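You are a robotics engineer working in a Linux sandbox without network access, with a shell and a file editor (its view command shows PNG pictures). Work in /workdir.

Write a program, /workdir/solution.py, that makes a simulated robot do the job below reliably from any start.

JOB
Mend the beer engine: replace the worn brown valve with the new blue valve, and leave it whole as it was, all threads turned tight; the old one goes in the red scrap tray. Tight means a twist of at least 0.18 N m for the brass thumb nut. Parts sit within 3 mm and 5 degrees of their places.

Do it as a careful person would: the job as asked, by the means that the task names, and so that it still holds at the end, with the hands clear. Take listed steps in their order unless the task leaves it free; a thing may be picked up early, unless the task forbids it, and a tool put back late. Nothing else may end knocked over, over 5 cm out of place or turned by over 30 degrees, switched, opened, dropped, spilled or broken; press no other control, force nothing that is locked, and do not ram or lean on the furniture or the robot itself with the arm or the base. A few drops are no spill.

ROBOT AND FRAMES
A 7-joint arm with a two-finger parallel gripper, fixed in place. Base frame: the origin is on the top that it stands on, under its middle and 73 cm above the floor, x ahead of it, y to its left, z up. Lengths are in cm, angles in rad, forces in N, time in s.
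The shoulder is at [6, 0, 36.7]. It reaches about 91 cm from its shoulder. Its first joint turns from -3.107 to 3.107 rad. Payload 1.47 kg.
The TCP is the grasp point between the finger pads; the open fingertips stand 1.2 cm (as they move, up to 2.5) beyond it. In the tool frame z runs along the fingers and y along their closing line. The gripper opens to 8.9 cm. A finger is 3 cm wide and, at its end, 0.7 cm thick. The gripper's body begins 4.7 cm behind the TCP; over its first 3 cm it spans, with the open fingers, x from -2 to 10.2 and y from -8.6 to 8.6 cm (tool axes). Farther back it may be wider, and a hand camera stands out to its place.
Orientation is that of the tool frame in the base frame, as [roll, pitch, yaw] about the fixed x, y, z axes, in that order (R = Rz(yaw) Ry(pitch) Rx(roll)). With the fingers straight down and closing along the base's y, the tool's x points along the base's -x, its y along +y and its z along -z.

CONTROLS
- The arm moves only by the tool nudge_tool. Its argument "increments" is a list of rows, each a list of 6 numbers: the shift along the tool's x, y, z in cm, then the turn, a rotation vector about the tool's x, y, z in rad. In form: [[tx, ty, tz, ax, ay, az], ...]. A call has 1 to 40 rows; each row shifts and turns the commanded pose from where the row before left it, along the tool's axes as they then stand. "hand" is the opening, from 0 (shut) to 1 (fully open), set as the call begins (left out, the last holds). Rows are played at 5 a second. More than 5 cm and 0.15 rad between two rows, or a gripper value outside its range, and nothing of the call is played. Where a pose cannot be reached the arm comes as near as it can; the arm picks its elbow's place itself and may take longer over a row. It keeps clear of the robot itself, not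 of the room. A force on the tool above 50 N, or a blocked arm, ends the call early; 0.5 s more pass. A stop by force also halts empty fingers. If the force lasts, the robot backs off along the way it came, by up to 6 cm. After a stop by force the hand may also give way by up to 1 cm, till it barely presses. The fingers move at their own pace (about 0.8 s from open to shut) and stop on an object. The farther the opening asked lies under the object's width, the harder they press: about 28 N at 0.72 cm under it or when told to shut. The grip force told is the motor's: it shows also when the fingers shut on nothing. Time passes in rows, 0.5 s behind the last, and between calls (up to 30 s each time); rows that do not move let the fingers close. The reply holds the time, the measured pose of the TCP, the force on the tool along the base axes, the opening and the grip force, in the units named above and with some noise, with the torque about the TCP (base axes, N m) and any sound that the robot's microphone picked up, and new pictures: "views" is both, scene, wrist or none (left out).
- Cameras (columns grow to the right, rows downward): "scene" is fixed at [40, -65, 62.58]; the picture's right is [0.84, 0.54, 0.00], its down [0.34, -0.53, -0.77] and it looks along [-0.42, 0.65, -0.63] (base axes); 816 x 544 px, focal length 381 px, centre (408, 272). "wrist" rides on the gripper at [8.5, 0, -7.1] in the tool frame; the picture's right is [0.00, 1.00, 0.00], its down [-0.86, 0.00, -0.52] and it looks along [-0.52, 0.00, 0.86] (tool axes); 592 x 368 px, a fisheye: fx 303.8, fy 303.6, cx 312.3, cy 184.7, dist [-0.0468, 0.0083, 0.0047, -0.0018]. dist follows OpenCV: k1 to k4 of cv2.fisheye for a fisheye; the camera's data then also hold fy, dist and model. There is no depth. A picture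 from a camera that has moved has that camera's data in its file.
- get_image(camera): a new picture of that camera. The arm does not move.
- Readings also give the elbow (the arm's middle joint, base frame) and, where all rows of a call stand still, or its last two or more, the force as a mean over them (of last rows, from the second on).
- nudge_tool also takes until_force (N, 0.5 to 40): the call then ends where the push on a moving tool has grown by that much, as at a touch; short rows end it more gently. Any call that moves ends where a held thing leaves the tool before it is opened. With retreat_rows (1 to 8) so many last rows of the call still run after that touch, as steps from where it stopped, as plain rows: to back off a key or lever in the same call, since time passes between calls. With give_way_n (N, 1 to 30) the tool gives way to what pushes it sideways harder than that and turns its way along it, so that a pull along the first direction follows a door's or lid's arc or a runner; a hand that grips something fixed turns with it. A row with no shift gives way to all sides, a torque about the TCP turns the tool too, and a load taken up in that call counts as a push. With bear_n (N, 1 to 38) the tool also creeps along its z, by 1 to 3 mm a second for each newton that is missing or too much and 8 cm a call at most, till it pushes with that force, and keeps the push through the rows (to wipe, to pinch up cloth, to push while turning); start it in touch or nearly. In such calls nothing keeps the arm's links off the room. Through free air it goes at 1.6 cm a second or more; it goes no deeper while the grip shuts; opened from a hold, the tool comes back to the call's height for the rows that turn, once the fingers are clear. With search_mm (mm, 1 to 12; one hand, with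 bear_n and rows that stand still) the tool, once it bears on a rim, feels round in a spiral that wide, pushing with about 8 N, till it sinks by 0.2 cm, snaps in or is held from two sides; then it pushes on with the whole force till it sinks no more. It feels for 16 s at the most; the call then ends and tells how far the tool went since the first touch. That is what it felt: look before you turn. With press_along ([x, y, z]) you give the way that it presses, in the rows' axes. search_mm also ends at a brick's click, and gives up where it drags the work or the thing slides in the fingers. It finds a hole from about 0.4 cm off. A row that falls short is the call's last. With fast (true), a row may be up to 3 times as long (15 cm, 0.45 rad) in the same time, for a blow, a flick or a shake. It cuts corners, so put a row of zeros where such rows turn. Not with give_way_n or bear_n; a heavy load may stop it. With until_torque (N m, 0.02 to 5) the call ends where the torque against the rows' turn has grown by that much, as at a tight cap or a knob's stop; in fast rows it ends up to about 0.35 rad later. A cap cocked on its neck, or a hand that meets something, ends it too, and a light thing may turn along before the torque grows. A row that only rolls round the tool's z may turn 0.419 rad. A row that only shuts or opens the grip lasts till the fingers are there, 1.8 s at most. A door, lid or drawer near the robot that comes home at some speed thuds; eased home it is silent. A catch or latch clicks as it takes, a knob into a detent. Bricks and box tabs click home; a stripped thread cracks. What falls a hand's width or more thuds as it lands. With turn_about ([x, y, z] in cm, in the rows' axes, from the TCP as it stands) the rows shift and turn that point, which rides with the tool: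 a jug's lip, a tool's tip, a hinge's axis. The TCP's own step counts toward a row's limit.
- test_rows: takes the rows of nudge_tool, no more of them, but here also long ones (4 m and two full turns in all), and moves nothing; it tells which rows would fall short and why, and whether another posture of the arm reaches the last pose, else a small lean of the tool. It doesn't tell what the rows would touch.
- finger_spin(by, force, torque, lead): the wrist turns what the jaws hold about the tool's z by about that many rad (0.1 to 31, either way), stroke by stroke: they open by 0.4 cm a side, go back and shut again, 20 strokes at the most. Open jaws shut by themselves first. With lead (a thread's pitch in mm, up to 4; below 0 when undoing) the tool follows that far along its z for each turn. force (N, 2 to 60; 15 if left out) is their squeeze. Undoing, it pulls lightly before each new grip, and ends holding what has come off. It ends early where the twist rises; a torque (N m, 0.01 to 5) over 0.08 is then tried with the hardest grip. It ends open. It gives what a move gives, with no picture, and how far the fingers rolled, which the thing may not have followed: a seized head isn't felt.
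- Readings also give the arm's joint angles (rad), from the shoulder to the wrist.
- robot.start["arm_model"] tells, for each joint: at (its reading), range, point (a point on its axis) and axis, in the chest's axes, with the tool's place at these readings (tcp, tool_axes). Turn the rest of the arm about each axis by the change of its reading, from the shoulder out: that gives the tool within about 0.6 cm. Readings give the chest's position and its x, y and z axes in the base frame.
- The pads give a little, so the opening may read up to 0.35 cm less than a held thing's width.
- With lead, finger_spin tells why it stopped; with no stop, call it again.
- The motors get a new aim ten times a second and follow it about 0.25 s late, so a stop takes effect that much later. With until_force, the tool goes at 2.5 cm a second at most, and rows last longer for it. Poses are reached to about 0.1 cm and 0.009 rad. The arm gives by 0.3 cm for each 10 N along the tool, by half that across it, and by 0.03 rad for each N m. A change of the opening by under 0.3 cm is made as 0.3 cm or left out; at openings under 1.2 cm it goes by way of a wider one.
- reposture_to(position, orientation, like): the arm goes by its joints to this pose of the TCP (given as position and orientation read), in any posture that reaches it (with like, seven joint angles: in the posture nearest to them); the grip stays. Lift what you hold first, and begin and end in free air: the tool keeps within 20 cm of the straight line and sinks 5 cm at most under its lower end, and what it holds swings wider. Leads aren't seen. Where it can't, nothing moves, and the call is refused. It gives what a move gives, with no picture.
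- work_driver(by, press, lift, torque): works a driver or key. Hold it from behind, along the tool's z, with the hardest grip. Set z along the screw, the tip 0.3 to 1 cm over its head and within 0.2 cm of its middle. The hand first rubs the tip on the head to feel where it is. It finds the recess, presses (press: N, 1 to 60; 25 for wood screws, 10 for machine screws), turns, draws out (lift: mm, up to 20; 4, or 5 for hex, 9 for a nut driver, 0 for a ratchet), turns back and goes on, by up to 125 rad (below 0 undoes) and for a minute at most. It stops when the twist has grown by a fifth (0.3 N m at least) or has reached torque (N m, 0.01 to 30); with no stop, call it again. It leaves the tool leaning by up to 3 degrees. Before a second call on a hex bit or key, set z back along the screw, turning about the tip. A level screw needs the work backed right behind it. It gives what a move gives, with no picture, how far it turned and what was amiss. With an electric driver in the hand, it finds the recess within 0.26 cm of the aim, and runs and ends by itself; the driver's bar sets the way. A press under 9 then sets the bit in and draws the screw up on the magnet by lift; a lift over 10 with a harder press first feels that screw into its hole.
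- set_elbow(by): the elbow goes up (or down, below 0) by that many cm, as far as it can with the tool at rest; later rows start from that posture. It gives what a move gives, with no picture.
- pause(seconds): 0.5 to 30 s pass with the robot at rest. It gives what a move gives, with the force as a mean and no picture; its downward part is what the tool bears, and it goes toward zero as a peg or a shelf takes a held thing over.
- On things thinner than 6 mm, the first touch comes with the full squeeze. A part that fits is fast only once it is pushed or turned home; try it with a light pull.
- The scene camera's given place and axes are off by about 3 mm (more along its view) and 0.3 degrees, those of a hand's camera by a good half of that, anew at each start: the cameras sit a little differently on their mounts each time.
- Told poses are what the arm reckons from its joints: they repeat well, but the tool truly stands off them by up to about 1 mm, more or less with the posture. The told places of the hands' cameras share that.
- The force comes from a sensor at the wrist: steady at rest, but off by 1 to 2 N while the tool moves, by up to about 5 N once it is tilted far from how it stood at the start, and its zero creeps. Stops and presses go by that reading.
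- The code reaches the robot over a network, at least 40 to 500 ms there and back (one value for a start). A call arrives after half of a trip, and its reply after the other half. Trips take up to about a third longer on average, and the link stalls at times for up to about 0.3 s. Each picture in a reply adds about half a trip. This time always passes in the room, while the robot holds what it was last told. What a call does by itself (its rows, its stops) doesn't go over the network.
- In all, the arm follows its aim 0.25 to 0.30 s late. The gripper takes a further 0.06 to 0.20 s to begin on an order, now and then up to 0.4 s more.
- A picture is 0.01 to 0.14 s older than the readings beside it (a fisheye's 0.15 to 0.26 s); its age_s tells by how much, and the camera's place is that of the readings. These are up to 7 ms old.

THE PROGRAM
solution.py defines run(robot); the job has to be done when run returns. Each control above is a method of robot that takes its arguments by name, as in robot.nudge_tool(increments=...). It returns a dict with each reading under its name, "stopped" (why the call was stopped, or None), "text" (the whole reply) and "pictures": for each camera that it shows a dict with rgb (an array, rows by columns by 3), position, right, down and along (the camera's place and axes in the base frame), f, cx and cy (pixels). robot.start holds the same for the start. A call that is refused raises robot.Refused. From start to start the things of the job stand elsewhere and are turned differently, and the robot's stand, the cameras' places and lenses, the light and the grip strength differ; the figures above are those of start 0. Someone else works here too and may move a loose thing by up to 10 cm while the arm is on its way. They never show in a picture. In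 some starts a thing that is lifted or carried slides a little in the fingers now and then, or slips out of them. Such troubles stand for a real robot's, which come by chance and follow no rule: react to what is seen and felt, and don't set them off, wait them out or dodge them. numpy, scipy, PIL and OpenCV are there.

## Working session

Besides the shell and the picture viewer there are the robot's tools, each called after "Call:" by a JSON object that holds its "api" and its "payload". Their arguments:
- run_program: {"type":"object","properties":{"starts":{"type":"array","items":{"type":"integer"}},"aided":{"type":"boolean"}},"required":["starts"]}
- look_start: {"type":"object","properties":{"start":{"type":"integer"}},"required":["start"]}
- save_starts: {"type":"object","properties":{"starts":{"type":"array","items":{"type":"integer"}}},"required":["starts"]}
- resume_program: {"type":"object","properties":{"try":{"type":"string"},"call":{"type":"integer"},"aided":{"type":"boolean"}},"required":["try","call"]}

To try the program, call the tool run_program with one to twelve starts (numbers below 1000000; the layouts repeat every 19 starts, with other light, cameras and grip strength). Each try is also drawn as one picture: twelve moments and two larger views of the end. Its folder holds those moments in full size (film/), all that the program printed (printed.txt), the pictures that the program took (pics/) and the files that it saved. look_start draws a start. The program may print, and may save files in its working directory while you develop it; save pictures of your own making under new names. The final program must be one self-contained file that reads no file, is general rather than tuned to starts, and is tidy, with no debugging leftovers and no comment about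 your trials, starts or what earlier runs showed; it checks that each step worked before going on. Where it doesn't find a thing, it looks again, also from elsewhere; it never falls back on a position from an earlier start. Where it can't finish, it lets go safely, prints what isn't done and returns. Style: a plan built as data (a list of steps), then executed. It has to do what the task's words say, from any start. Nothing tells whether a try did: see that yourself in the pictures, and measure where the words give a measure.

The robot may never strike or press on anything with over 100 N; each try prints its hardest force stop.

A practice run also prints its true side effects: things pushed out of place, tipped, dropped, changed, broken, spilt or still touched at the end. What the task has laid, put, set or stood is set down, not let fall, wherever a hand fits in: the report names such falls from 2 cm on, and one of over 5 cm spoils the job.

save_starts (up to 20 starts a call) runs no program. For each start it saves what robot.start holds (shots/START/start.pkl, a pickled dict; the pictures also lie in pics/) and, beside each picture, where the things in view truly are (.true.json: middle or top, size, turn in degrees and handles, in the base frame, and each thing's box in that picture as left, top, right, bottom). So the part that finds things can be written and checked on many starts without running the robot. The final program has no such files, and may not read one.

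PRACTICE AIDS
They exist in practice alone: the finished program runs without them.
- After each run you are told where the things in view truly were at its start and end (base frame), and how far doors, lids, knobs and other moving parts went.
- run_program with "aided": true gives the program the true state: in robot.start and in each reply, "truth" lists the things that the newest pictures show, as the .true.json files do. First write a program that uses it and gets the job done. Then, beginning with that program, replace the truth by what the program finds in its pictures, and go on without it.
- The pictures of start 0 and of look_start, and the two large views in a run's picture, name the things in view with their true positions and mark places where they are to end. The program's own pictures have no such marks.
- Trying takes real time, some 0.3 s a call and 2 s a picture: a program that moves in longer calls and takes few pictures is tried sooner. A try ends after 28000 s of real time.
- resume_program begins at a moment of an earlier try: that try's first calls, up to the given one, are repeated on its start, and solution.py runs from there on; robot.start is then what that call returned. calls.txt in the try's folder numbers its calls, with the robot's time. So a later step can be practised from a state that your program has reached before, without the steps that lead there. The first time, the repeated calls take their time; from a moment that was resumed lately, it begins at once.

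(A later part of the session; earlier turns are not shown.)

View /workdir/tmp/a.png

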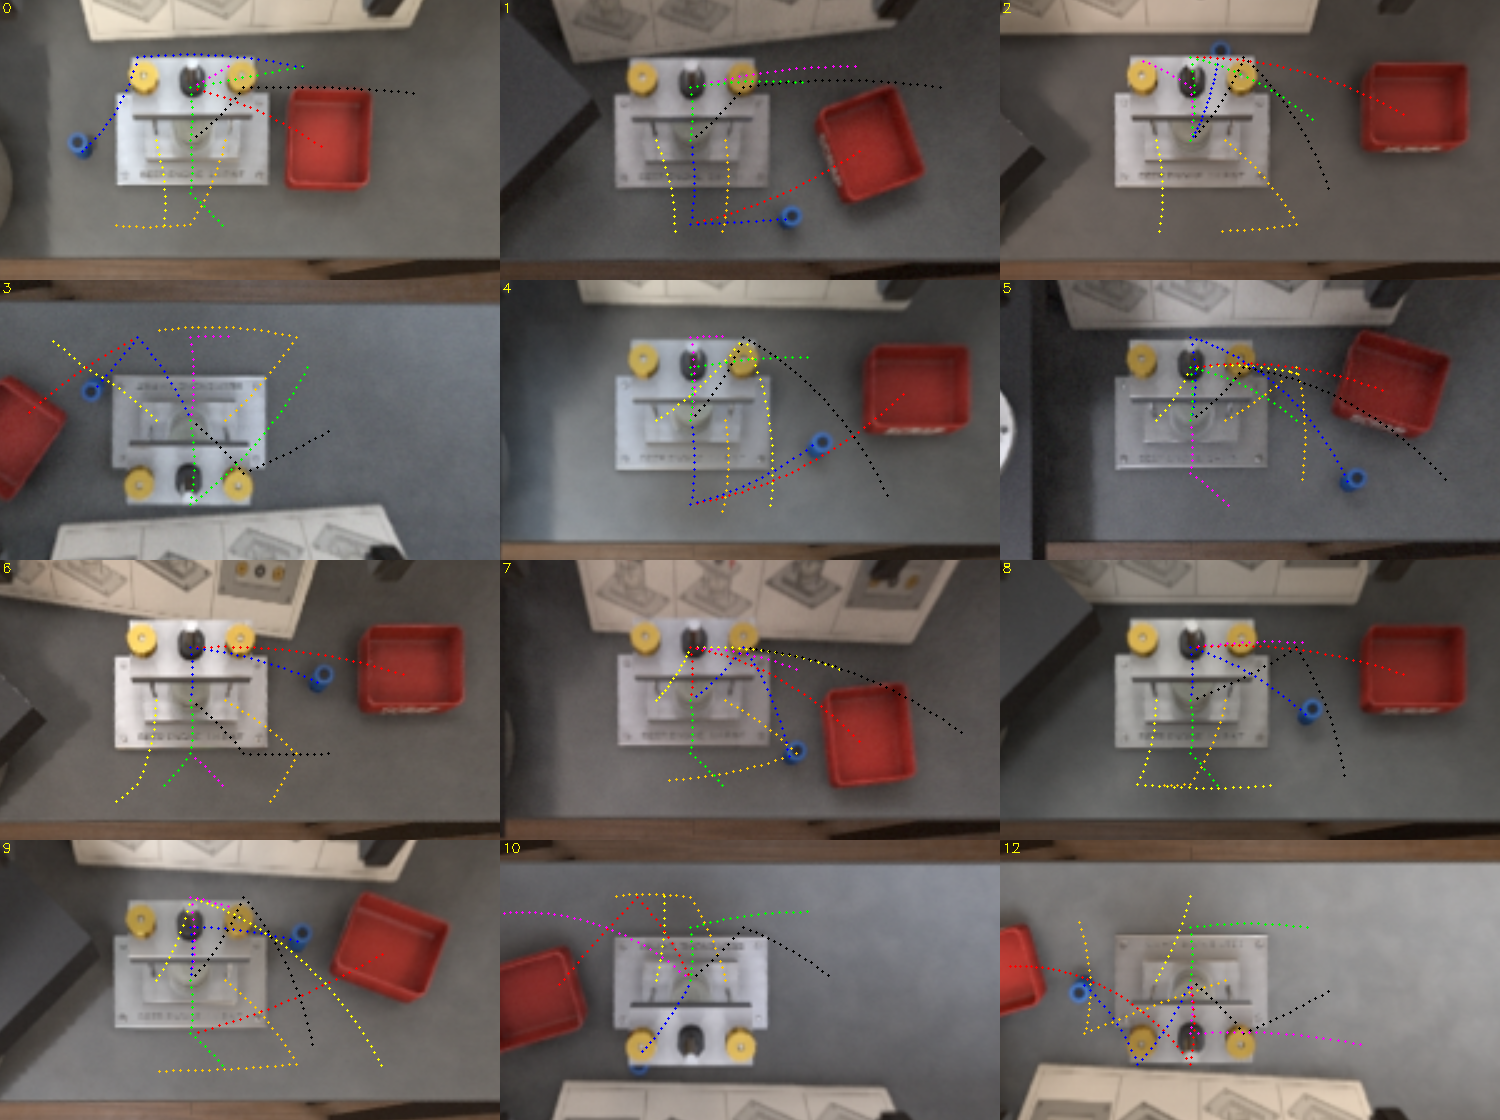

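```bash
cd /workdir && cat src/ORDER && wc -l src/*.py && cat src/head.py src/parts.py
```

```text
parts view fit bench arm job
  206 src/arm.py
  131 src/bench.py
   56 src/dev.py
  219 src/fit.py
   71 src/head.py
  954 src/job.py
   71 src/parts.py
  119 src/view.py
 1827 total
"""Mend the beer engine: take it apart, change the valve, and build it up again.

Lengths are in cm, angles in rad, forces in N. Places are in the robot's base frame, whose z = 0 is
the bench top. The engine's own frame has its origin under the barrel and x along the tie rods.
"""
from contextlib import suppress
from dataclasses import dataclass, replace
from functools import cache, cached_property

import cv2
import numpy as np
from scipy import ndimage
from scipy.optimize import least_squares
from scipy.spatial import KDTree
from scipy.spatial.transform import Rotation

UP = np.array([0.0, 0.0, 1.0])

ROD_X = 4.6                     # the tie rods stand this far from the engine's middle
ROD_TOP = 12.8
BLOCK_TOP = 2.2                 # of the block that the barrel stands on
NUT_TOP = 12.9
NUT_RESTS = 12.0                # height of the foot of a nut that lies loose on its thread
PITCH = 0.1                     # of the tie rods' thread
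LEAFLET_WIDTH = 42.0
LEAFLET_LEAN = 0.44             # it leans back by at least this much
SHOULDER = np.array([6.0, 0.0, 0.0])
STAND = (-13.5, 14.0, -13.2, 21.6, 10.0)    # the robot's own stand: from x, to x, from y, to y, top
MAST = np.array([-10.0, 17.0, 0.0])         # on the stand


class Trouble(Exception):
    """A step that cannot be finished."""


def wrap(angle):
    return (angle + np.pi) % (2 * np.pi) - np.pi


def heading(angle):
    """Level unit vector(s) at this angle from the x axis."""
    return np.stack([np.cos(angle), np.sin(angle), np.zeros_like(angle, dtype=float)], -1)


def bearing(vector):
    return float(np.arctan2(vector[1], vector[0]))


def turn(vector):
    return Rotation.from_rotvec(vector).as_matrix()


def unit(vectors):
    return vectors / np.maximum(np.linalg.norm(vectors, axis=-1, keepdims=True), 1e-9)


def at_height(place, z):
    return np.array([place[0], place[1], z], float)


def apart(a, b):
    """Level distance between two places."""
    return float(np.hypot(a[0] - b[0], a[1] - b[1]))


def lattice(centre, half, step, z=0.0):
    """A level square grid of points, indexed [x, y]."""
    ticks = np.arange(-round(half / step), round(half / step) + 1) * step
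    x, y = np.meshgrid(centre[0] + ticks, centre[1] + ticks, indexing="ij")
    return np.stack([x, y, np.full_like(x, z)], -1)


# ---------------------------------------------------------------- the parts

@dataclass(frozen=True)
class Kind:
    """What a part is like. Heights count from its foot."""
    height: float
    radius: float               # of its footprint
    width: float = 0.0          # between the jaws
    grip: float = 0.0           # height of the TCP when it is held
    opening: float = 0.0        # of the jaws on the way to it
    squeeze: float = 0.0        # opening asked for in holding it
    home: float = 0.0           # height of its foot in the engine
    free: float = 0.0           # height of its foot once it is clear of its seat
    body: tuple = ()            # the cylinders that it is made of: (radius, from z, to z)
    slab: tuple = ()            # a block that it is made of: (half length, half width, top)
    rings: tuple = ()           # round edges that show well when it stands: (x, radius, z)
    flanks: tuple = ()          # the cylinders' sides that show well then: (radius, from z, to z)
    more_rings: tuple = ()      # its other round edges
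    rests: tuple = (0.0,)       # the tilts at which it can come to rest
    on_side: float = np.pi / 2  # its tilt when it is laid down
    clear: bool = False         # lying down, it shows only as a greenish patch
    paint: tuple = ()           # a coloured band on top: (colour, radius, z)

    @property
    def bulk(self):
        return self.slab[0] if self.slab else self.radius

    @property
    def size(self):
        return max(self.height, 2 * self.bulk)

    @property
    def whole(self):
        """The same with every edge in its outline, for making it out however it lies."""
        return replace(self, rings=self.rings + self.more_rings, flanks=self.body, more_rings=())


NUT = Kind(height=1.5, radius=1.4, width=2.77, grip=2.68, opening=3.8, squeeze=2.45, home=11.4, free=13.3,
           body=((0.68, 0, 0.5), (1.38, 0.5, 1.5)), rings=((0, 1.36, 1.5), (0, 0.33, 1.5)),
           more_rings=((0, 1.36, 0.5), (0, 0.68, 0.5), (0, 0.68, 0), (0, 0.33, 0)),
           rests=(0.0, np.pi / 2, np.pi, 0.66), paint=("brass", 0.85, 1.5))
PLATE = Kind(height=2.4, radius=2.8, width=5.6, grip=2.4, opening=7.0, squeeze=5.0, home=10.2, free=15.1,
             body=((1.27, 1.2, 2.4),), slab=(6.0, 2.8, 1.2),
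             rings=((0, 1.27, 2.4), (0, 0.67, 2.4), (0, 1.27, 1.2), (ROD_X, 0.38, 1.2), (-ROD_X, 0.38, 1.2)),
             more_rings=((0, 0.67, 0), (ROD_X, 0.38, 0), (-ROD_X, 0.38, 0)), rests=(0.0, np.pi))
PISTON = Kind(height=11.5, radius=2.35, width=1.2, grip=10.0, opening=3.2, squeeze=0.0, home=2.9, free=10.9,
              body=((2.35, 0, 2.6), (0.6, 2.6, 11.5)), rings=((0, 0.55, 11.5), (0, 2.35, 2.6)),
              flanks=((0.6, 4.0, 11.2),), more_rings=((0, 2.35, 0), (0, 2.35, 1.05), (0, 2.35, 1.55)),
              rests=(0.0, 1.76), on_side=1.76)
BARREL = Kind(height=8.0, radius=2.8, width=5.6, grip=6.8, opening=7.2, squeeze=5.0, home=2.2, free=3.7,
              body=((2.8, 0, 8.0),), rings=((0, 2.8, 8.0), (0, 2.4, 8.0)), flanks=((2.8, 1.0, 7.5),),
              more_rings=((0, 2.8, 0), (0, 2.4, 0)), rests=(0.0, np.pi / 2), clear=True)
NEW_VALVE = Kind(height=2.4, radius=1.2, width=2.36, grip=3.5, opening=3.6, squeeze=0.0, home=2.0, free=3.6,
                 body=((1.19, 0, 2.4),), rings=((0, 1.19, 2.4), (0, 0.74, 2.4)), flanks=((1.19, 0.9, 2.3),),
                 more_rings=((0, 1.19, 0), (0, 1.19, 0.33), (0, 1.19, 0.55)), rests=(0.0, np.pi / 2, np.pi),
                 paint=("blue", 0.96, 2.4))
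OLD_VALVE = replace(NEW_VALVE, paint=("brown", 0.96, 2.4))
VALVES = (OLD_VALVE, NEW_VALVE)
TRAY = Kind(height=2.8, radius=5.0, slab=(6.0, 5.0, 2.8), paint=("red", 3.0, 1.5))
TRAY_FLOOR = 0.4


@dataclass(eq=False)
class Thing:
    """A loose thing. `pose` is None while it is in the hand or lost; `last` is where it was before that."""
    name: str
    kind: Kind
    pose: np.ndarray = None
    last: np.ndarray = None
```

```bash
cd /workdir && cat src/job.py | head -520
```

```text
# ---------------------------------------------------------------- the job

SEEN = 0.42                     # a likeness above this counts as the thing
TIGHT = 0.28                    # N m to which the nuts are done up
STROKE = 2.3                    # a nut is turned from this far on one side of outward to as far on the other
STACK = ("near nut", "far nut", "top plate", "piston", "barrel")    # in the order in which they come off
YAWS = np.arange(-18, 18) * np.pi / 18
LEANS = sorted(np.r_[np.arange(-11, 7) / 10, 0.65], key=abs)        # at which the hand still clears the bench
PROBES = [np.zeros(3)] + [radius * heading(2 * np.pi * k / count)
                          for radius, count in ((0.08, 6), (0.16, 12), (0.25, 16)) for k in range(count)]


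def tip_toward(pose, yaw):
    """How far a thing's top is tipped toward a heading."""
    axis = axes_of(pose)[:, 2]
    return float(np.arctan2(axis @ heading(yaw), axis[2]))


def way_down(kind, upright, tip):
    """(lean of the tool, tip of the part) for putting down, as near to standing as the hand can, a part that was
    picked up at a tip and that would stand with the tool at a lean of `upright`."""
    for new_tip in (0.0, kind.on_side, -kind.on_side, tip):
        lean = wrap(upright + new_tip)
        if min(LEANS) - 0.1 < lean < max(LEANS) + 0.1:
            break
    return float(np.clip(lean, min(LEANS), max(LEANS))), new_tip


def grip_place(kind, pose, yaw, lean):
    """Where the TCP is in a grip that keeps the fingers off the ground, as the part lies and once it is put down."""
    def least(angle):
        return 0.15 + 1.5 * abs(np.sin(angle)) + (fingertips(kind.width) - PAD_MIDDLE) * np.cos(angle)

    tip = tip_toward(pose, yaw)
    next_lean, next_tip = way_down(kind, lean - tip, tip)
    along = min(kind.grip - PAD_MIDDLE, kind.height - 0.6) if next_tip else max(kind.grip - PAD_MIDDLE, least(next_lean))
    pads = placed(along * UP, pose)
    pads[2] = max(pads[2], placed(shape(kind), pose)[:, 2].min() + least(lean))
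    return pads - PAD_MIDDLE * tool_axes(yaw, lean)[:, 2]


@dataclass
class Hold:
    """A thing in the hand."""
    thing: Thing
    foot: np.ndarray            # in the tool's axes
    lean: float                 # of the tool when the thing is upright
    tip: float                  # of the thing as it was picked up
    seen: np.ndarray = None     # where the picture put the foot when it was last known

    @property
    def axes(self):
        return tool_axes(0.0, self.lean).T

    @property
    def block(self):
        """The block that it fills, with a margin beyond it for sliding."""
        x, y, z = (shape(self.thing.kind) @ self.axes.T + self.foot).T
        return x.min(), x.max(), np.abs(y).max(), z.max() + 1.0


class Job:
    def __init__(self, robot):
        self.robot, self.arm = robot, Arm(robot)
        self.frame = self.bench = self.hold = None
        self.views, self.things, self.homes = [], {}, {}
        self.rebuilding = self.jolted = False

    # ---- getting about

    def obstacles(self, *but):
        others = [placed(shape(thing.kind), thing.pose) for thing in self.things.values()
                  if thing.pose is not None and thing not in but]
        return np.concatenate([self.bench.fixtures] + others)

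    def travel(self, place, yaw, lean=0.0, opening=None):
        """Takes the empty hand up and across to over a place."""
        arm, points = self.arm, self.obstacles()
        blocks = hand_blocks(max(arm.width, opening or 0))
        path = path_through([arm.station(), arm.station(place, yaw, lean)], 1.0)
        z = max(place[2], 19.0, *(headroom(points, *pose, blocks, 1.4) for pose in path))
        self.rise(z)
        arm.straighten_elbow()
        options = {} if opening is None else {"hand": opening / FULL_OPENING}
        self.expect(arm.go_round(at_height(place, z), yaw, lean, **options), "the arm cannot get across")

    def carry(self, place, yaw, lean=0.0):
        """Takes the held thing over a place, never below it, keeping it low and well inside the bench's edge."""
        arm, points = self.arm, self.obstacles()
        blocks = hand_blocks(arm.width) + [self.hold.block]

        def laid_out(stations):
            path = [(arm.aim, arm.aim_axes)] + path_through([station * [1, 1, 0, 1, 1] for station in stations], 1.0)
            least = np.array([max(headroom(points, *pose, blocks, 1.0),
                                  19.0 * (apart(wrist_at(*pose), SHOULDER) < 22.5)) for pose in path])
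            least[0], least[-1] = max(least[0], arm.aim[2]), max(least[-1], place[2])
            rows = np.arange(len(path))
            heights = (least - 2.0 * np.maximum(np.abs(rows - rows[:, None]) - 1, 0)).max(1)
            fall, edge = heights - blocks[-1][3], self.bench.edge_from(np.array([point for point, _ in path]))
            cost = np.sum(1 + (fall / 3) ** 2 + 2 * np.maximum(6 + 1.2 * fall - edge, 0))
            return cost, [(at_height(point, z), axes) for (point, axes), z in zip(path, heights)]

        corners = placed(np.array([[x, y, 0] for x in (-14, -7, 0, 7, 14) for y in (-11, -7, 7, 11)]), self.frame)
        detours = [[arm.station(corner, *attitude)] for corner in corners
                   for attitude in ((arm.yaw, arm.lean), (yaw, lean)) if within_reach(corner, *attitude)]
        path = min((laid_out([arm.station(), *via, arm.station(place, yaw, lean)]) for via in [[]] + detours),
                   key=lambda way: way[0])[1]
        note('carry', len(path), np.array([p[2] - self.hold.foot[2] for p, _ in path[::3]]))  #D
        self.rise(path[0][0][2])
        arrived = arm.follow(path[1:])
        self.check_hold()
        return arrived

    def expect(self, went_well, complaint):
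        self.check_hold()
        if not went_well:
            raise Trouble(complaint)

    def rise(self, z):
        if self.arm.aim[2] < z - 0.1:
            self.expect(self.arm.to_height(z, 1.5 if self.hold else 3.0), "the arm cannot rise")

    def sink(self, z):
        """Down through what should be free air; False if something is in the way."""
        return self.arm.to_height(z, 1.0, until_force=4)

    def view_from(self, place, yaw):
        if self.bench:
            self.travel(place, yaw, opening=FULL_OPENING)
            place = at_height(place, max(place[2], headroom(self.obstacles(), place, tool_axes(yaw),
                                                            hand_blocks(FULL_OPENING), 1.4)))
        self.expect(self.arm.go_round(place, yaw, rest=2), "the arm cannot get to a viewpoint")
        return self.arm.look()

    # ---- finding the engine and its surroundings

    def find_engine(self):
        arm = self.arm
        self.rise(34.0)
        start, views = arm.aim, [View(picture) for picture in self.robot.start["pictures"].values()]
        for swing in (None, -2.4, -1.2, 0.0, 1.2, 2.4):
            if swing is not None:
                views.append(self.view_from(start, outward(start) + swing))
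            for place, yaw in engine_guesses(views, SHOULDER, 62):
                facing = np.clip(wrap(bearing(start - place) - outward(start)), -WRIST_SWING, WRIST_SWING)
                views.append(self.view_from(start, outward(start) + facing))
                if self.sight_nuts(views[-1], place, 0.3):
                    return
        raise Trouble("the engine is not to be seen")

    def sight_nuts(self, view, near, least):
        """Sets the engine's frame from a view if that shows two nuts the right way apart near a place."""
        place, yaw = engine_guesses([view], near, 12, 1)[0]
        nuts = [locate(view, NUT, pose_at(place + side * ROD_X * heading(yaw), NUT.home), 1.0) for side in (-1, 1)]
        note('sight', place, yaw, [(n[0][:2], n[1]) for n in nuts])  #D
        if min(score for _, score in nuts) < least or abs(apart(nuts[0][0], nuts[1][0]) - 2 * ROD_X) > 0.5:
            return False
        self.set_frame(nuts[0][0], nuts[1][0])
        return True

    def set_frame(self, one, other):
        near, far = sorted((one[:2], other[:2]), key=lambda place: apart(place, SHOULDER))
        self.frame = pose_at((near + far) / 2, 0, bearing(far - near))
        self.homes = {"near nut": near, "far nut": far}

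    def measure_engine(self):
        """Looks at the nuts from all round, which tells both where they are and how the camera sits."""
        arm = self.arm
        self.view_from(at_height(self.frame, arm.aim[2]), self.frame[3])
        arm.straighten_elbow()
        if not self.sight_nuts(self.view_from(at_height(self.frame, 27), self.frame[3]), self.frame, SEEN):
            raise Trouble("the engine is not where it was seen")
        centre, straight = at_height(self.frame, 0), outward(self.frame)
        close = [self.view_from(centre + 18.5 * UP, straight + swing) for swing in (2.2, 1.1, 0.0, -1.1, -2.2)]
        self.rise(32.0)
        self.views = [self.view_from(centre + 32 * UP, self.frame[3] + swing) for swing in (-np.pi / 2, np.pi / 2, 0.0)]
        for _ in range(2):
            arm.mount, nuts = calibrate(close, self.views, list(self.homes.values()))
            self.set_frame(*nuts)
        self.views += close
        note('mount', arm.mount, 'frame', self.frame)  #D

    def survey_bench(self):
        self.things = {name: Thing(name, kind, pose_at(self.homes.get(name, self.frame), kind.home, self.frame[3]))
                       for name, kind in (("near nut", NUT), ("far nut", NUT), ("top plate", PLATE), ("piston", PISTON),
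                                          ("barrel", BARREL), ("old valve", OLD_VALVE))}
        along = heading(self.frame[3])
        beyond = min(26.0, 62 - apart(self.frame, SHOULDER))
        self.views.append(self.view_from(at_height(self.frame, 32) + beyond * along, self.frame[3]))
        self.bench = Bench(self.frame, self.views)
        for name, kind in (("new valve", NEW_VALVE), ("tray", TRAY)):
            self.things[name] = Thing(name, kind)
            self.seek(self.things[name], self.frame, 45, self.views)
        note('leaflet', self.bench.leaflet, [(t.name, t.pose) for t in self.things.values()][-2:])  #D

    def viewpoints(self, near):
        """(place, yaw) of the hand for looking at a place from several sides, and then at the bench round it."""
        x, y, _ = self.bench.local(at_height(near, 0))
        for ahead, swing in ((4, 0.0), (0, 1.7), (0, -1.7), (18, 0.0), (-12, 0.0), (18, 1.7), (-12, -1.7)):
            place = placed(np.array([x + ahead, np.clip(y, -6, 6), 27.0]), self.frame)
            reach = apart(place, SHOULDER)
            place += heading(outward(place)) * (np.clip(reach, 25, 62) - reach)
            yield place, outward(place) + swing

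    def seek(self, thing, near, half, views=()):
        """Finds a coloured thing that stands on the bench: in the views at hand, else in new ones from all round."""
        def best_of(some):
            return max(((pose, score) for view in some for pose, score in sightings(view, thing.kind, near, half)
                        if not self.bench.behind_leaflet(self.bench.local(pose[:3]))),
                       key=lambda sighting: sighting[1], default=(None, 0.0))

        thing.pose, thing.last, (pose, score) = None, near, best_of(views)
        for viewpoint in self.viewpoints(near):
            if score > 0.62:
                break
            pose, score = max((pose, score), best_of([self.view_from(*viewpoint)]), key=lambda sighting: sighting[1])
        note('seek', thing.name, pose, score)  #D
        if score < 0.52:
            raise Trouble(f"the {thing.name} is not to be seen standing on the bench")
        thing.pose = pose

    def resting_places(self, thing, near, half):
        """Places near a point on which a part may have come to rest: the bench, the engine, or its own seat."""
        kind, plate = thing.kind, self.things["top plate"].pose
        places = lattice(near, half, 0.25 if kind.paint else 0.5, 0.3).reshape(-1, 3)
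        places = places[~self.bench.behind_leaflet(self.bench.local(places))]
        for pose, z in [(self.frame, BLOCK_TOP)] + [(plate, PLATE.slab[2])] * (plate is not None):
            over = (np.abs((places - pose[:3]) @ axes_of(pose))[:, :2] < [6.0, 3.1]).all(1) & (places[:, 2] == 0.3)
            places = np.concatenate([places, places[over] + (pose[2] + z - 0.3) * UP])
        seats = [at_height(home, z) for home in (self.homes.values() if kind is NUT else [self.frame])
                 for z in np.arange(kind.home, kind.free, 0.4) if apart(home, near) < half + 1]
        return np.array([*places, *seats]).reshape(-1, 3)

    def credit(self, thing, pose):
        """How far a match is to be believed: less if it runs into something, or is upside down and so hides detail."""
        kind = thing.kind
        alike = [other for other in self.things.values()
                 if other.pose is not None and {kind, other.kind} <= {NUT, OLD_VALVE}]
        if any(np.linalg.norm(middle(other.kind, other.pose) - middle(kind, pose)) < 1.6 for other in alike):
            return 0.0
        clashes = within(kind, (self.obstacles() - pose[:3]) @ axes_of(pose), 0.5).any() and not self.at_home(thing, pose)
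        sunk = placed(shape(kind), pose)[:, 2].min() < -0.7
        return (0.7 if clashes or sunk else 1.0) * (0.9 if axes_of(pose)[2, 2] < -0.9 else 1.0)

    def make_out(self, thing, views, near, half):
        """(likeness, pose), best first, for a lost part near a place."""
        kind, places = thing.kind, self.resting_places(thing, near, half)
        if kind.paint:
            around = disc_points(0.7, 1.0) + places[:, None]
            places = places[sum(painted(view, kind.paint[0], around).mean(1) > 0.25 for view in views) >= 2]
        found = fallen_poses(views, kind, places, lambda pose: self.credit(thing, pose)) if len(places) else []
        return sorted(found, key=lambda each: -each[0])

    def search(self, thing):
        """Finds a part however it lies: from high up, first near where it was last. Each find is checked from close."""
        kind, views, checked = thing.kind, [], []
        thing.pose, thing.last = None, thing.last if thing.pose is None else thing.pose
        viewpoints = list(self.viewpoints(thing.last))
        for some, half in ((viewpoints[:3], 14), (viewpoints[3:], 30)):
            views += [self.view_from(*viewpoint) for viewpoint in some]
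            for score, pose in self.make_out(thing, views, thing.last, half):
                centre = middle(kind, pose)
                if score < 0.33 or len(checked) >= len(views) or any(apart(centre, other) < 2 for other in checked):
                    continue
                note('guess', thing.name, score, pose, truth(thing.name, centre))  #D
                checked.append(centre)
                score, pose = (self.make_out(thing, self.views_round(kind, centre), centre, 1.5) or [(0, None)])[0]
                note('checked', score, pose, pose is not None and truth(thing.name, middle(kind, pose)))  #D
                if score > SEEN:
                    thing.pose = self.squared(thing, pose)
                    return
        raise Trouble(f"the {thing.name} is not to be found")

    def views_round(self, kind, centre):
        reach = apart(centre, SHOULDER)
        place = centre + heading(outward(centre)) * (np.clip(reach, 25, 64) - reach) + (7 + 1.2 * kind.size) * UP
        return [self.view_from(place, outward(place) + swing) for swing in (-1.9, 0.0, 1.9)]

    def squared(self, thing, pose):
        """A pose that is as good as upright made exactly so, and put on the bench or its seat if it is that near."""
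        kind = thing.kind
        if np.hypot(*pose[4:]) * kind.size > 0.45:
            return pose
        levels = [0.0] if not self.at_home(thing, pose) else [NUT_RESTS if kind is NUT else kind.home]
        z = next((level for level in levels if abs(level - pose[2]) < 0.33), pose[2])
        return pose_at(middle(kind, pose), z, pose[3])

    def home_of(self, thing):
        return self.homes.get(thing.name, self.frame)

    def at_home(self, thing, pose=None):
        """Whether a thing is on or in its own seat of the engine."""
        pose = thing.pose if pose is None else pose
        return stands(pose) and pose[2] > 1.0 and apart(pose, self.home_of(thing)) < 0.6

    def scrapped(self, thing):
        tray = self.things["tray"]
        x, y, z = (middle(thing.kind, thing.pose) - tray.pose[:3]) @ axes_of(tray.pose)
        return thing.kind is OLD_VALVE and abs(x) < TRAY.slab[0] - 1 and abs(y) < TRAY.slab[1] - 1 and z < 2.2

    @staticmethod
    def on_bench(thing):
        return not (thing.pose[2] or thing.pose[4:].any())

    # ---- choosing grips and places

    def engine_yaw(self, kind):
        """Along the tie rods; for a valve a little off, so that the camera sees past the rod."""
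        return self.frame[3] + 0.24 * (kind in VALVES)

    def best_grip(self, kind, pose, points, yaws, leans=(0.0,), room=0.8, limit=np.inf):
        """(cost, yaw, lean) of the grip with most room and least turn and lean; if none costs under `limit`, that."""
        best = (limit, 0.0, 0.0)
        for lean in leans:
            for yaw in yaws:
                tip = tip_toward(pose, yaw)
                next_lean, next_tip = way_down(kind, lean - tip, tip)
                cost = (2 * abs(wrap(yaw - self.frame[3])) + sum(40 * abs(a) + 20 * a * a for a in (lean, next_lean))
                        + 8 * bool(lean) + 200 * abs(next_tip) + 200 * abs(wrap(lean - tip + next_tip - next_lean)))
                place = grip_place(kind, pose, yaw, lean) if cost < best[0] else None
                if place is None or not within_reach(place, yaw, lean):
                    continue
                gap = clearance(points, place, tool_axes(yaw, lean), hand_blocks(kind.opening))
                cost += 4 * max(2.0 - gap, 0) ** 2
                if gap > room and cost < best[0] and (abs(lean) < 0.35 or self.arm.can_reach(place, yaw, lean)):
                    best = (cost, yaw, lean)
        return best

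    def choose_grip(self, thing):
        """(yaw, lean) of the hand for a part. A barrel that lies may be stood on either end."""
        kind, poses = thing.kind, [thing.pose]
        if self.at_home(thing):
            return self.engine_yaw(kind), 0.0
        if is_patch(kind, thing.pose):
            poses.append(pose_of(placed(kind.height * UP, thing.pose), axes_of(thing.pose) * [1, -1, -1]))
        axis = axes_of(thing.pose)[:, 2]
        if kind.slab:
            yaws = thing.pose[3] + np.array([0, np.pi])
        else:
            yaws = self.frame[3] + YAWS if abs(axis[2]) > 0.97 else bearing(axis) + np.array([0, np.pi])
        grips = [self.best_grip(kind, pose, self.obstacles(thing), yaws, LEANS, room=0.1) for pose in poses]
        cost, yaw, lean = min(grips)
        note('grip', thing.name, cost, wrap(yaw - outward(thing.pose)), lean)  #D
        if cost == np.inf:
            raise Trouble(f"there is no room to grip the {thing.name}")
        thing.pose = poses[grips.index(min(grips))]
        return yaw, lean

    @staticmethod
    def hand_at(kind, pose, yaw, lean=0.0):
        return grip_place(kind, pose, yaw, lean), tool_axes(yaw, lean), hand_blocks(kind.opening)

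    def choose_parking(self, thing, lean=0.0):
        """A pose on the bench for the held part. Those still in the engine get places too, the bulkiest first."""
        parts = [self.things[name] for name in STACK]
        later = [part for part in parts if part.pose is not None and self.at_home(part) and not self.rebuilding]
        valve, tray = self.things["new valve"], self.things["tray"]
        fixed = np.concatenate([self.bench.fixtures, placed(shape(TRAY), tray.pose)])
        hands = [self.hand_at(kind, pose_at(self.frame, kind.home), self.engine_yaw(kind)) for kind in (BARREL, OLD_VALVE)]
        if valve.pose is not None and self.on_bench(valve):
            for pose in (valve.pose, pose_at(tray.pose, TRAY_FLOOR)):
                grip = self.best_grip(NEW_VALVE, pose, fixed, self.frame[3] + YAWS, LEANS, room=0.4)[1:]
                hands.append(self.hand_at(NEW_VALVE, pose, *grip))
        everyone = sorted(later + [thing], key=lambda part: -part.kind.bulk)
        lane = [self.hand_at(BARREL, pose_at(placed(np.array([0, y, 0]), self.frame), 5.5), self.frame[3])
                for y in (-7, 7) if later]
        for queue, room, ways in ((everyone, 0.8, lane), (everyone, 0.8, []), (everyone, 0.4, []), ([thing], 0.4, [])):
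            planned = {}
            for part in queue:
                earlier = STACK[:STACK.index(part.name)] if part in later else ()
                shapes = {name: placed(shape(self.things[name].kind), pose) for name, pose in planned.items()}
                there = [self.obstacles(part, *(self.things[name] for name in earlier))]
                there += [points for name, points in shapes.items() if name in earlier]
                after = [self.hand_at(self.things[name].kind, pose, pose[3]) for name, pose in planned.items()
                         if name not in earlier]
                pose = self.free_pose(part.kind, np.concatenate(there), np.concatenate(there + list(shapes.values())),
                                      hands + ways + after, lean * (part is thing), room)
                if pose is None:
                    break
                if part is thing:
                    note('park', thing.name, self.bench.local(pose[:3]), wrap(pose[3] - self.frame[3]), len(planned), room)  #D
                    return pose
                planned[part.name] = pose
        raise Trouble(f"there is no room on the bench for the {thing.name}")

    def handy_places(self, kind, taken, reaches=(28, 56)):
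        """(cost, place) on bare bench, cheapest first: near the engine, in easy reach, with room, far from the edge."""
        places = placed(lattice([0, 0], 42, 0.7).reshape(-1, 3), self.frame)
        reach = np.linalg.norm(places - SHOULDER, axis=1)
        spare = np.minimum(self.bench.room_at(places), KDTree(taken[:, :2]).query(places[:, :2])[0] - 0.4) - kind.radius
        costs = (0.2 * np.linalg.norm(places - self.frame[:3], axis=1) + 0.7 * np.maximum(reaches[0] - reach, 0)
                 + np.maximum(reach - reaches[1], 0) + 1.5 * np.maximum(3.0 - spare, 0)
                 + 0.06 * kind.size * np.maximum(16 - self.bench.edge_from(places), 0))
        usable = np.flatnonzero((spare > 0.8) & (reach > 24) & (reach < 66))
        return [(costs[k], places[k]) for k in usable[np.argsort(costs[usable])]]

    def gap_round(self, kind, pose, taken):
        """The room that a part would have all round; none if it would not be on bare bench."""
        own = placed(shape(kind), pose)
        x, y, _ = ((own - pose[:3]) @ tool_axes(pose[3])).T
        gap = clearance(taken, at_height(pose, 0), tool_axes(pose[3]), [(x.min(), x.max(), y.max(), 9.0)])
        return gap * (self.bench.room_at(own).min() > 0.8)

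    def can_put(self, pose, lean, points, room):
        """Whether the hand gets to where it puts the held part down."""
        axes = tool_axes(pose[3], lean)
        place = self.tool_for(pose, pose[2], axes)
        return (within_reach(place, pose[3], lean)
                and clearance(points, place, axes, hand_blocks(self.hold.thing.kind.opening)) > room
                and (abs(lean) < 0.35 or self.arm.can_reach(place, pose[3], lean)))

    def free_pose(self, kind, there, taken, hands, lean, room):
        """The handiest pose on bare bench with the part off `taken` and out of `hands`, and its grip off `there`."""
        least, best = np.inf, None
        for place_cost, place in self.handy_places(kind, taken, (28 + 8 * abs(lean), 56)):
            if place_cost + 1.0 >= least:
                break
            for turned in sorted(YAWS[::3], key=abs):
                pose = pose_at(place, 0, self.frame[3] + turned)
                gap = self.gap_round(kind, pose, taken) if place_cost + 2 * abs(turned) < least else 0
                cost = place_cost + self.best_grip(kind, pose, there, [pose[3]], room=room)[0] if gap else np.inf
                if cost >= least:
                    continue
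                gap = min(gap, *(clearance(placed(shape(kind), pose), *hand) for hand in hands))
                cost += 2 * max(2.5 - gap, 0)
                if gap > room + 0.4 and cost < least and (not lean or self.can_put(pose, lean, there, 1.2 * room)):
                    least, best = cost, pose
        return best

    def choose_laying(self, lean, tip):
        """A pose on the bench in which the held part can be put down tipped, and picked up to be turned further."""
        kind, points = self.hold.thing.kind, self.obstacles()
        for _, place in self.handy_places(kind, points, (38, 54))[::5]:
            for yaw in self.frame[3] + YAWS[::3]:
                pose = resting(kind, place, yaw, tip)
                if (self.gap_round(kind, pose, points) > 1.5 and self.can_put(pose, lean, points, 1.0)
                        and self.best_grip(kind, pose, points, [yaw + np.pi * (tip < 0)], [max(LEANS)])[0] < np.inf):
                    return pose
        raise Trouble(f"there is no room on the bench to turn the {self.hold.thing.name} over")

    def choose_tray_spot(self):
        """Where in the tray the hand can set a valve down, and with what lean."""
        tray, points, best = self.things["tray"].pose, self.obstacles(), (np.inf, None, 0.0)
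        yaws = tray[3] + np.arange(8) * np.pi / 4
        for offset in sorted(lattice([0, 0], 3, 1.0).reshape(-1, 3), key=np.linalg.norm):
            pose, off_middle = pose_at(placed(offset, tray), TRAY_FLOOR), np.linalg.norm(offset)
            limit = best[0] - off_middle
            cost, yaw, lean = self.best_grip(OLD_VALVE, pose, points, yaws, [a for a in LEANS if abs(a) < 0.35], 0.4, limit)
            if cost < limit:
                best = (cost + off_middle, pose_at(pose, TRAY_FLOOR, yaw), lean)
        if best[1] is None:
            raise Trouble("the hand cannot get into the tray")
        return best[1:]

    # ---- taking hold and letting go

    def close_in(self, thing, yaw, lean):
        """Brings the open fingers round a thing. False if it is not there any more."""
        arm, kind = self.arm, thing.kind
        axes = tool_axes(yaw, lean)
        top = placed(shape(kind), thing.pose)[:, 2].max()
        if self.at_home(thing) and kind in (PLATE, NUT):
            top = max(top, PISTON.home + PISTON.height - 1.0)
        self.travel(at_height(grip_place(kind, thing.pose, yaw, lean), top + 4.0), yaw, lean, kind.opening)
        for z, half in ((top + 4.0, 1.5), (None, 0.5)):
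            place = grip_place(kind, thing.pose, yaw, lean)
            place = place if z is None else at_height(place, z)
            if not (arm.line(at_height(place, arm.aim[2]), axes) and self.sink(place[2]) and arm.settle(place, axes, 0.05)):
                return False
            if thing.pose[4:].any():
                continue
            pose, score = locate(arm.look(), kind, thing.pose, half)
            note('see', thing.name, pose, score, 'moved', (pose - thing.pose)[:2], truth(thing.name, pose))  #D
            if score < (SEEN if z and self.on_bench(thing) else 0.25):
                return False
            if z or apart(pose, thing.pose) > 0.25:
                thing.pose = pose
                if kind.slab:
                    yaw = pose[3] + np.pi * round((yaw - pose[3]) / np.pi)
                    axes = tool_axes(yaw, lean)
        return arm.settle(grip_place(kind, thing.pose, yaw, lean), axes)

    def reach_for(self, thing):
        for _ in range(4):
            if self.close_in(thing, *self.choose_grip(thing)):
                return
            self.rise(19.0)
            if not self.at_home(thing):
                self.search(thing)
        raise Trouble(f"the fingers cannot get round the {thing.name}")

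    def gripping(self, kind):
        return abs(self.arm.width - kind.width) < 0.3 and self.arm.reading["grasp_force"] > 5

    def grip(self, thing):
        """Shuts the fingers on a thing that stands between them."""
        self.arm.jaws(thing.kind.squeeze)
        return self.gripping(thing.kind)

    def register(self, thing):
        """Notes how a thing that has just been gripped lies in the hand."""
        arm = self.arm
        foot = (thing.pose[:3] - arm.place) @ arm.axes * [1, 0, 1]
        tip = tip_toward(thing.pose, arm.yaw)
        self.hold = Hold(thing, foot, round(arm.lean - tip, 2), tip)
        thing.pose, thing.last = None, thing.pose
        if abs(tip) < 0.25:
            self.hold.seen = self.foot_seen(0.3)[0]
        note('hold', thing.name, foot, self.hold.lean, 'seen', self.hold.seen, 'w', arm.width, truth_in_hand(thing.name))  #D

    def pick_up(self, thing):
        for _ in range(3):
            self.reach_for(thing)
            if self.grip(thing):
                self.register(thing)
                return self.draw_out()
            self.arm.jaws(thing.kind.opening)
            if not self.at_home(thing):
                self.search(thing)
```

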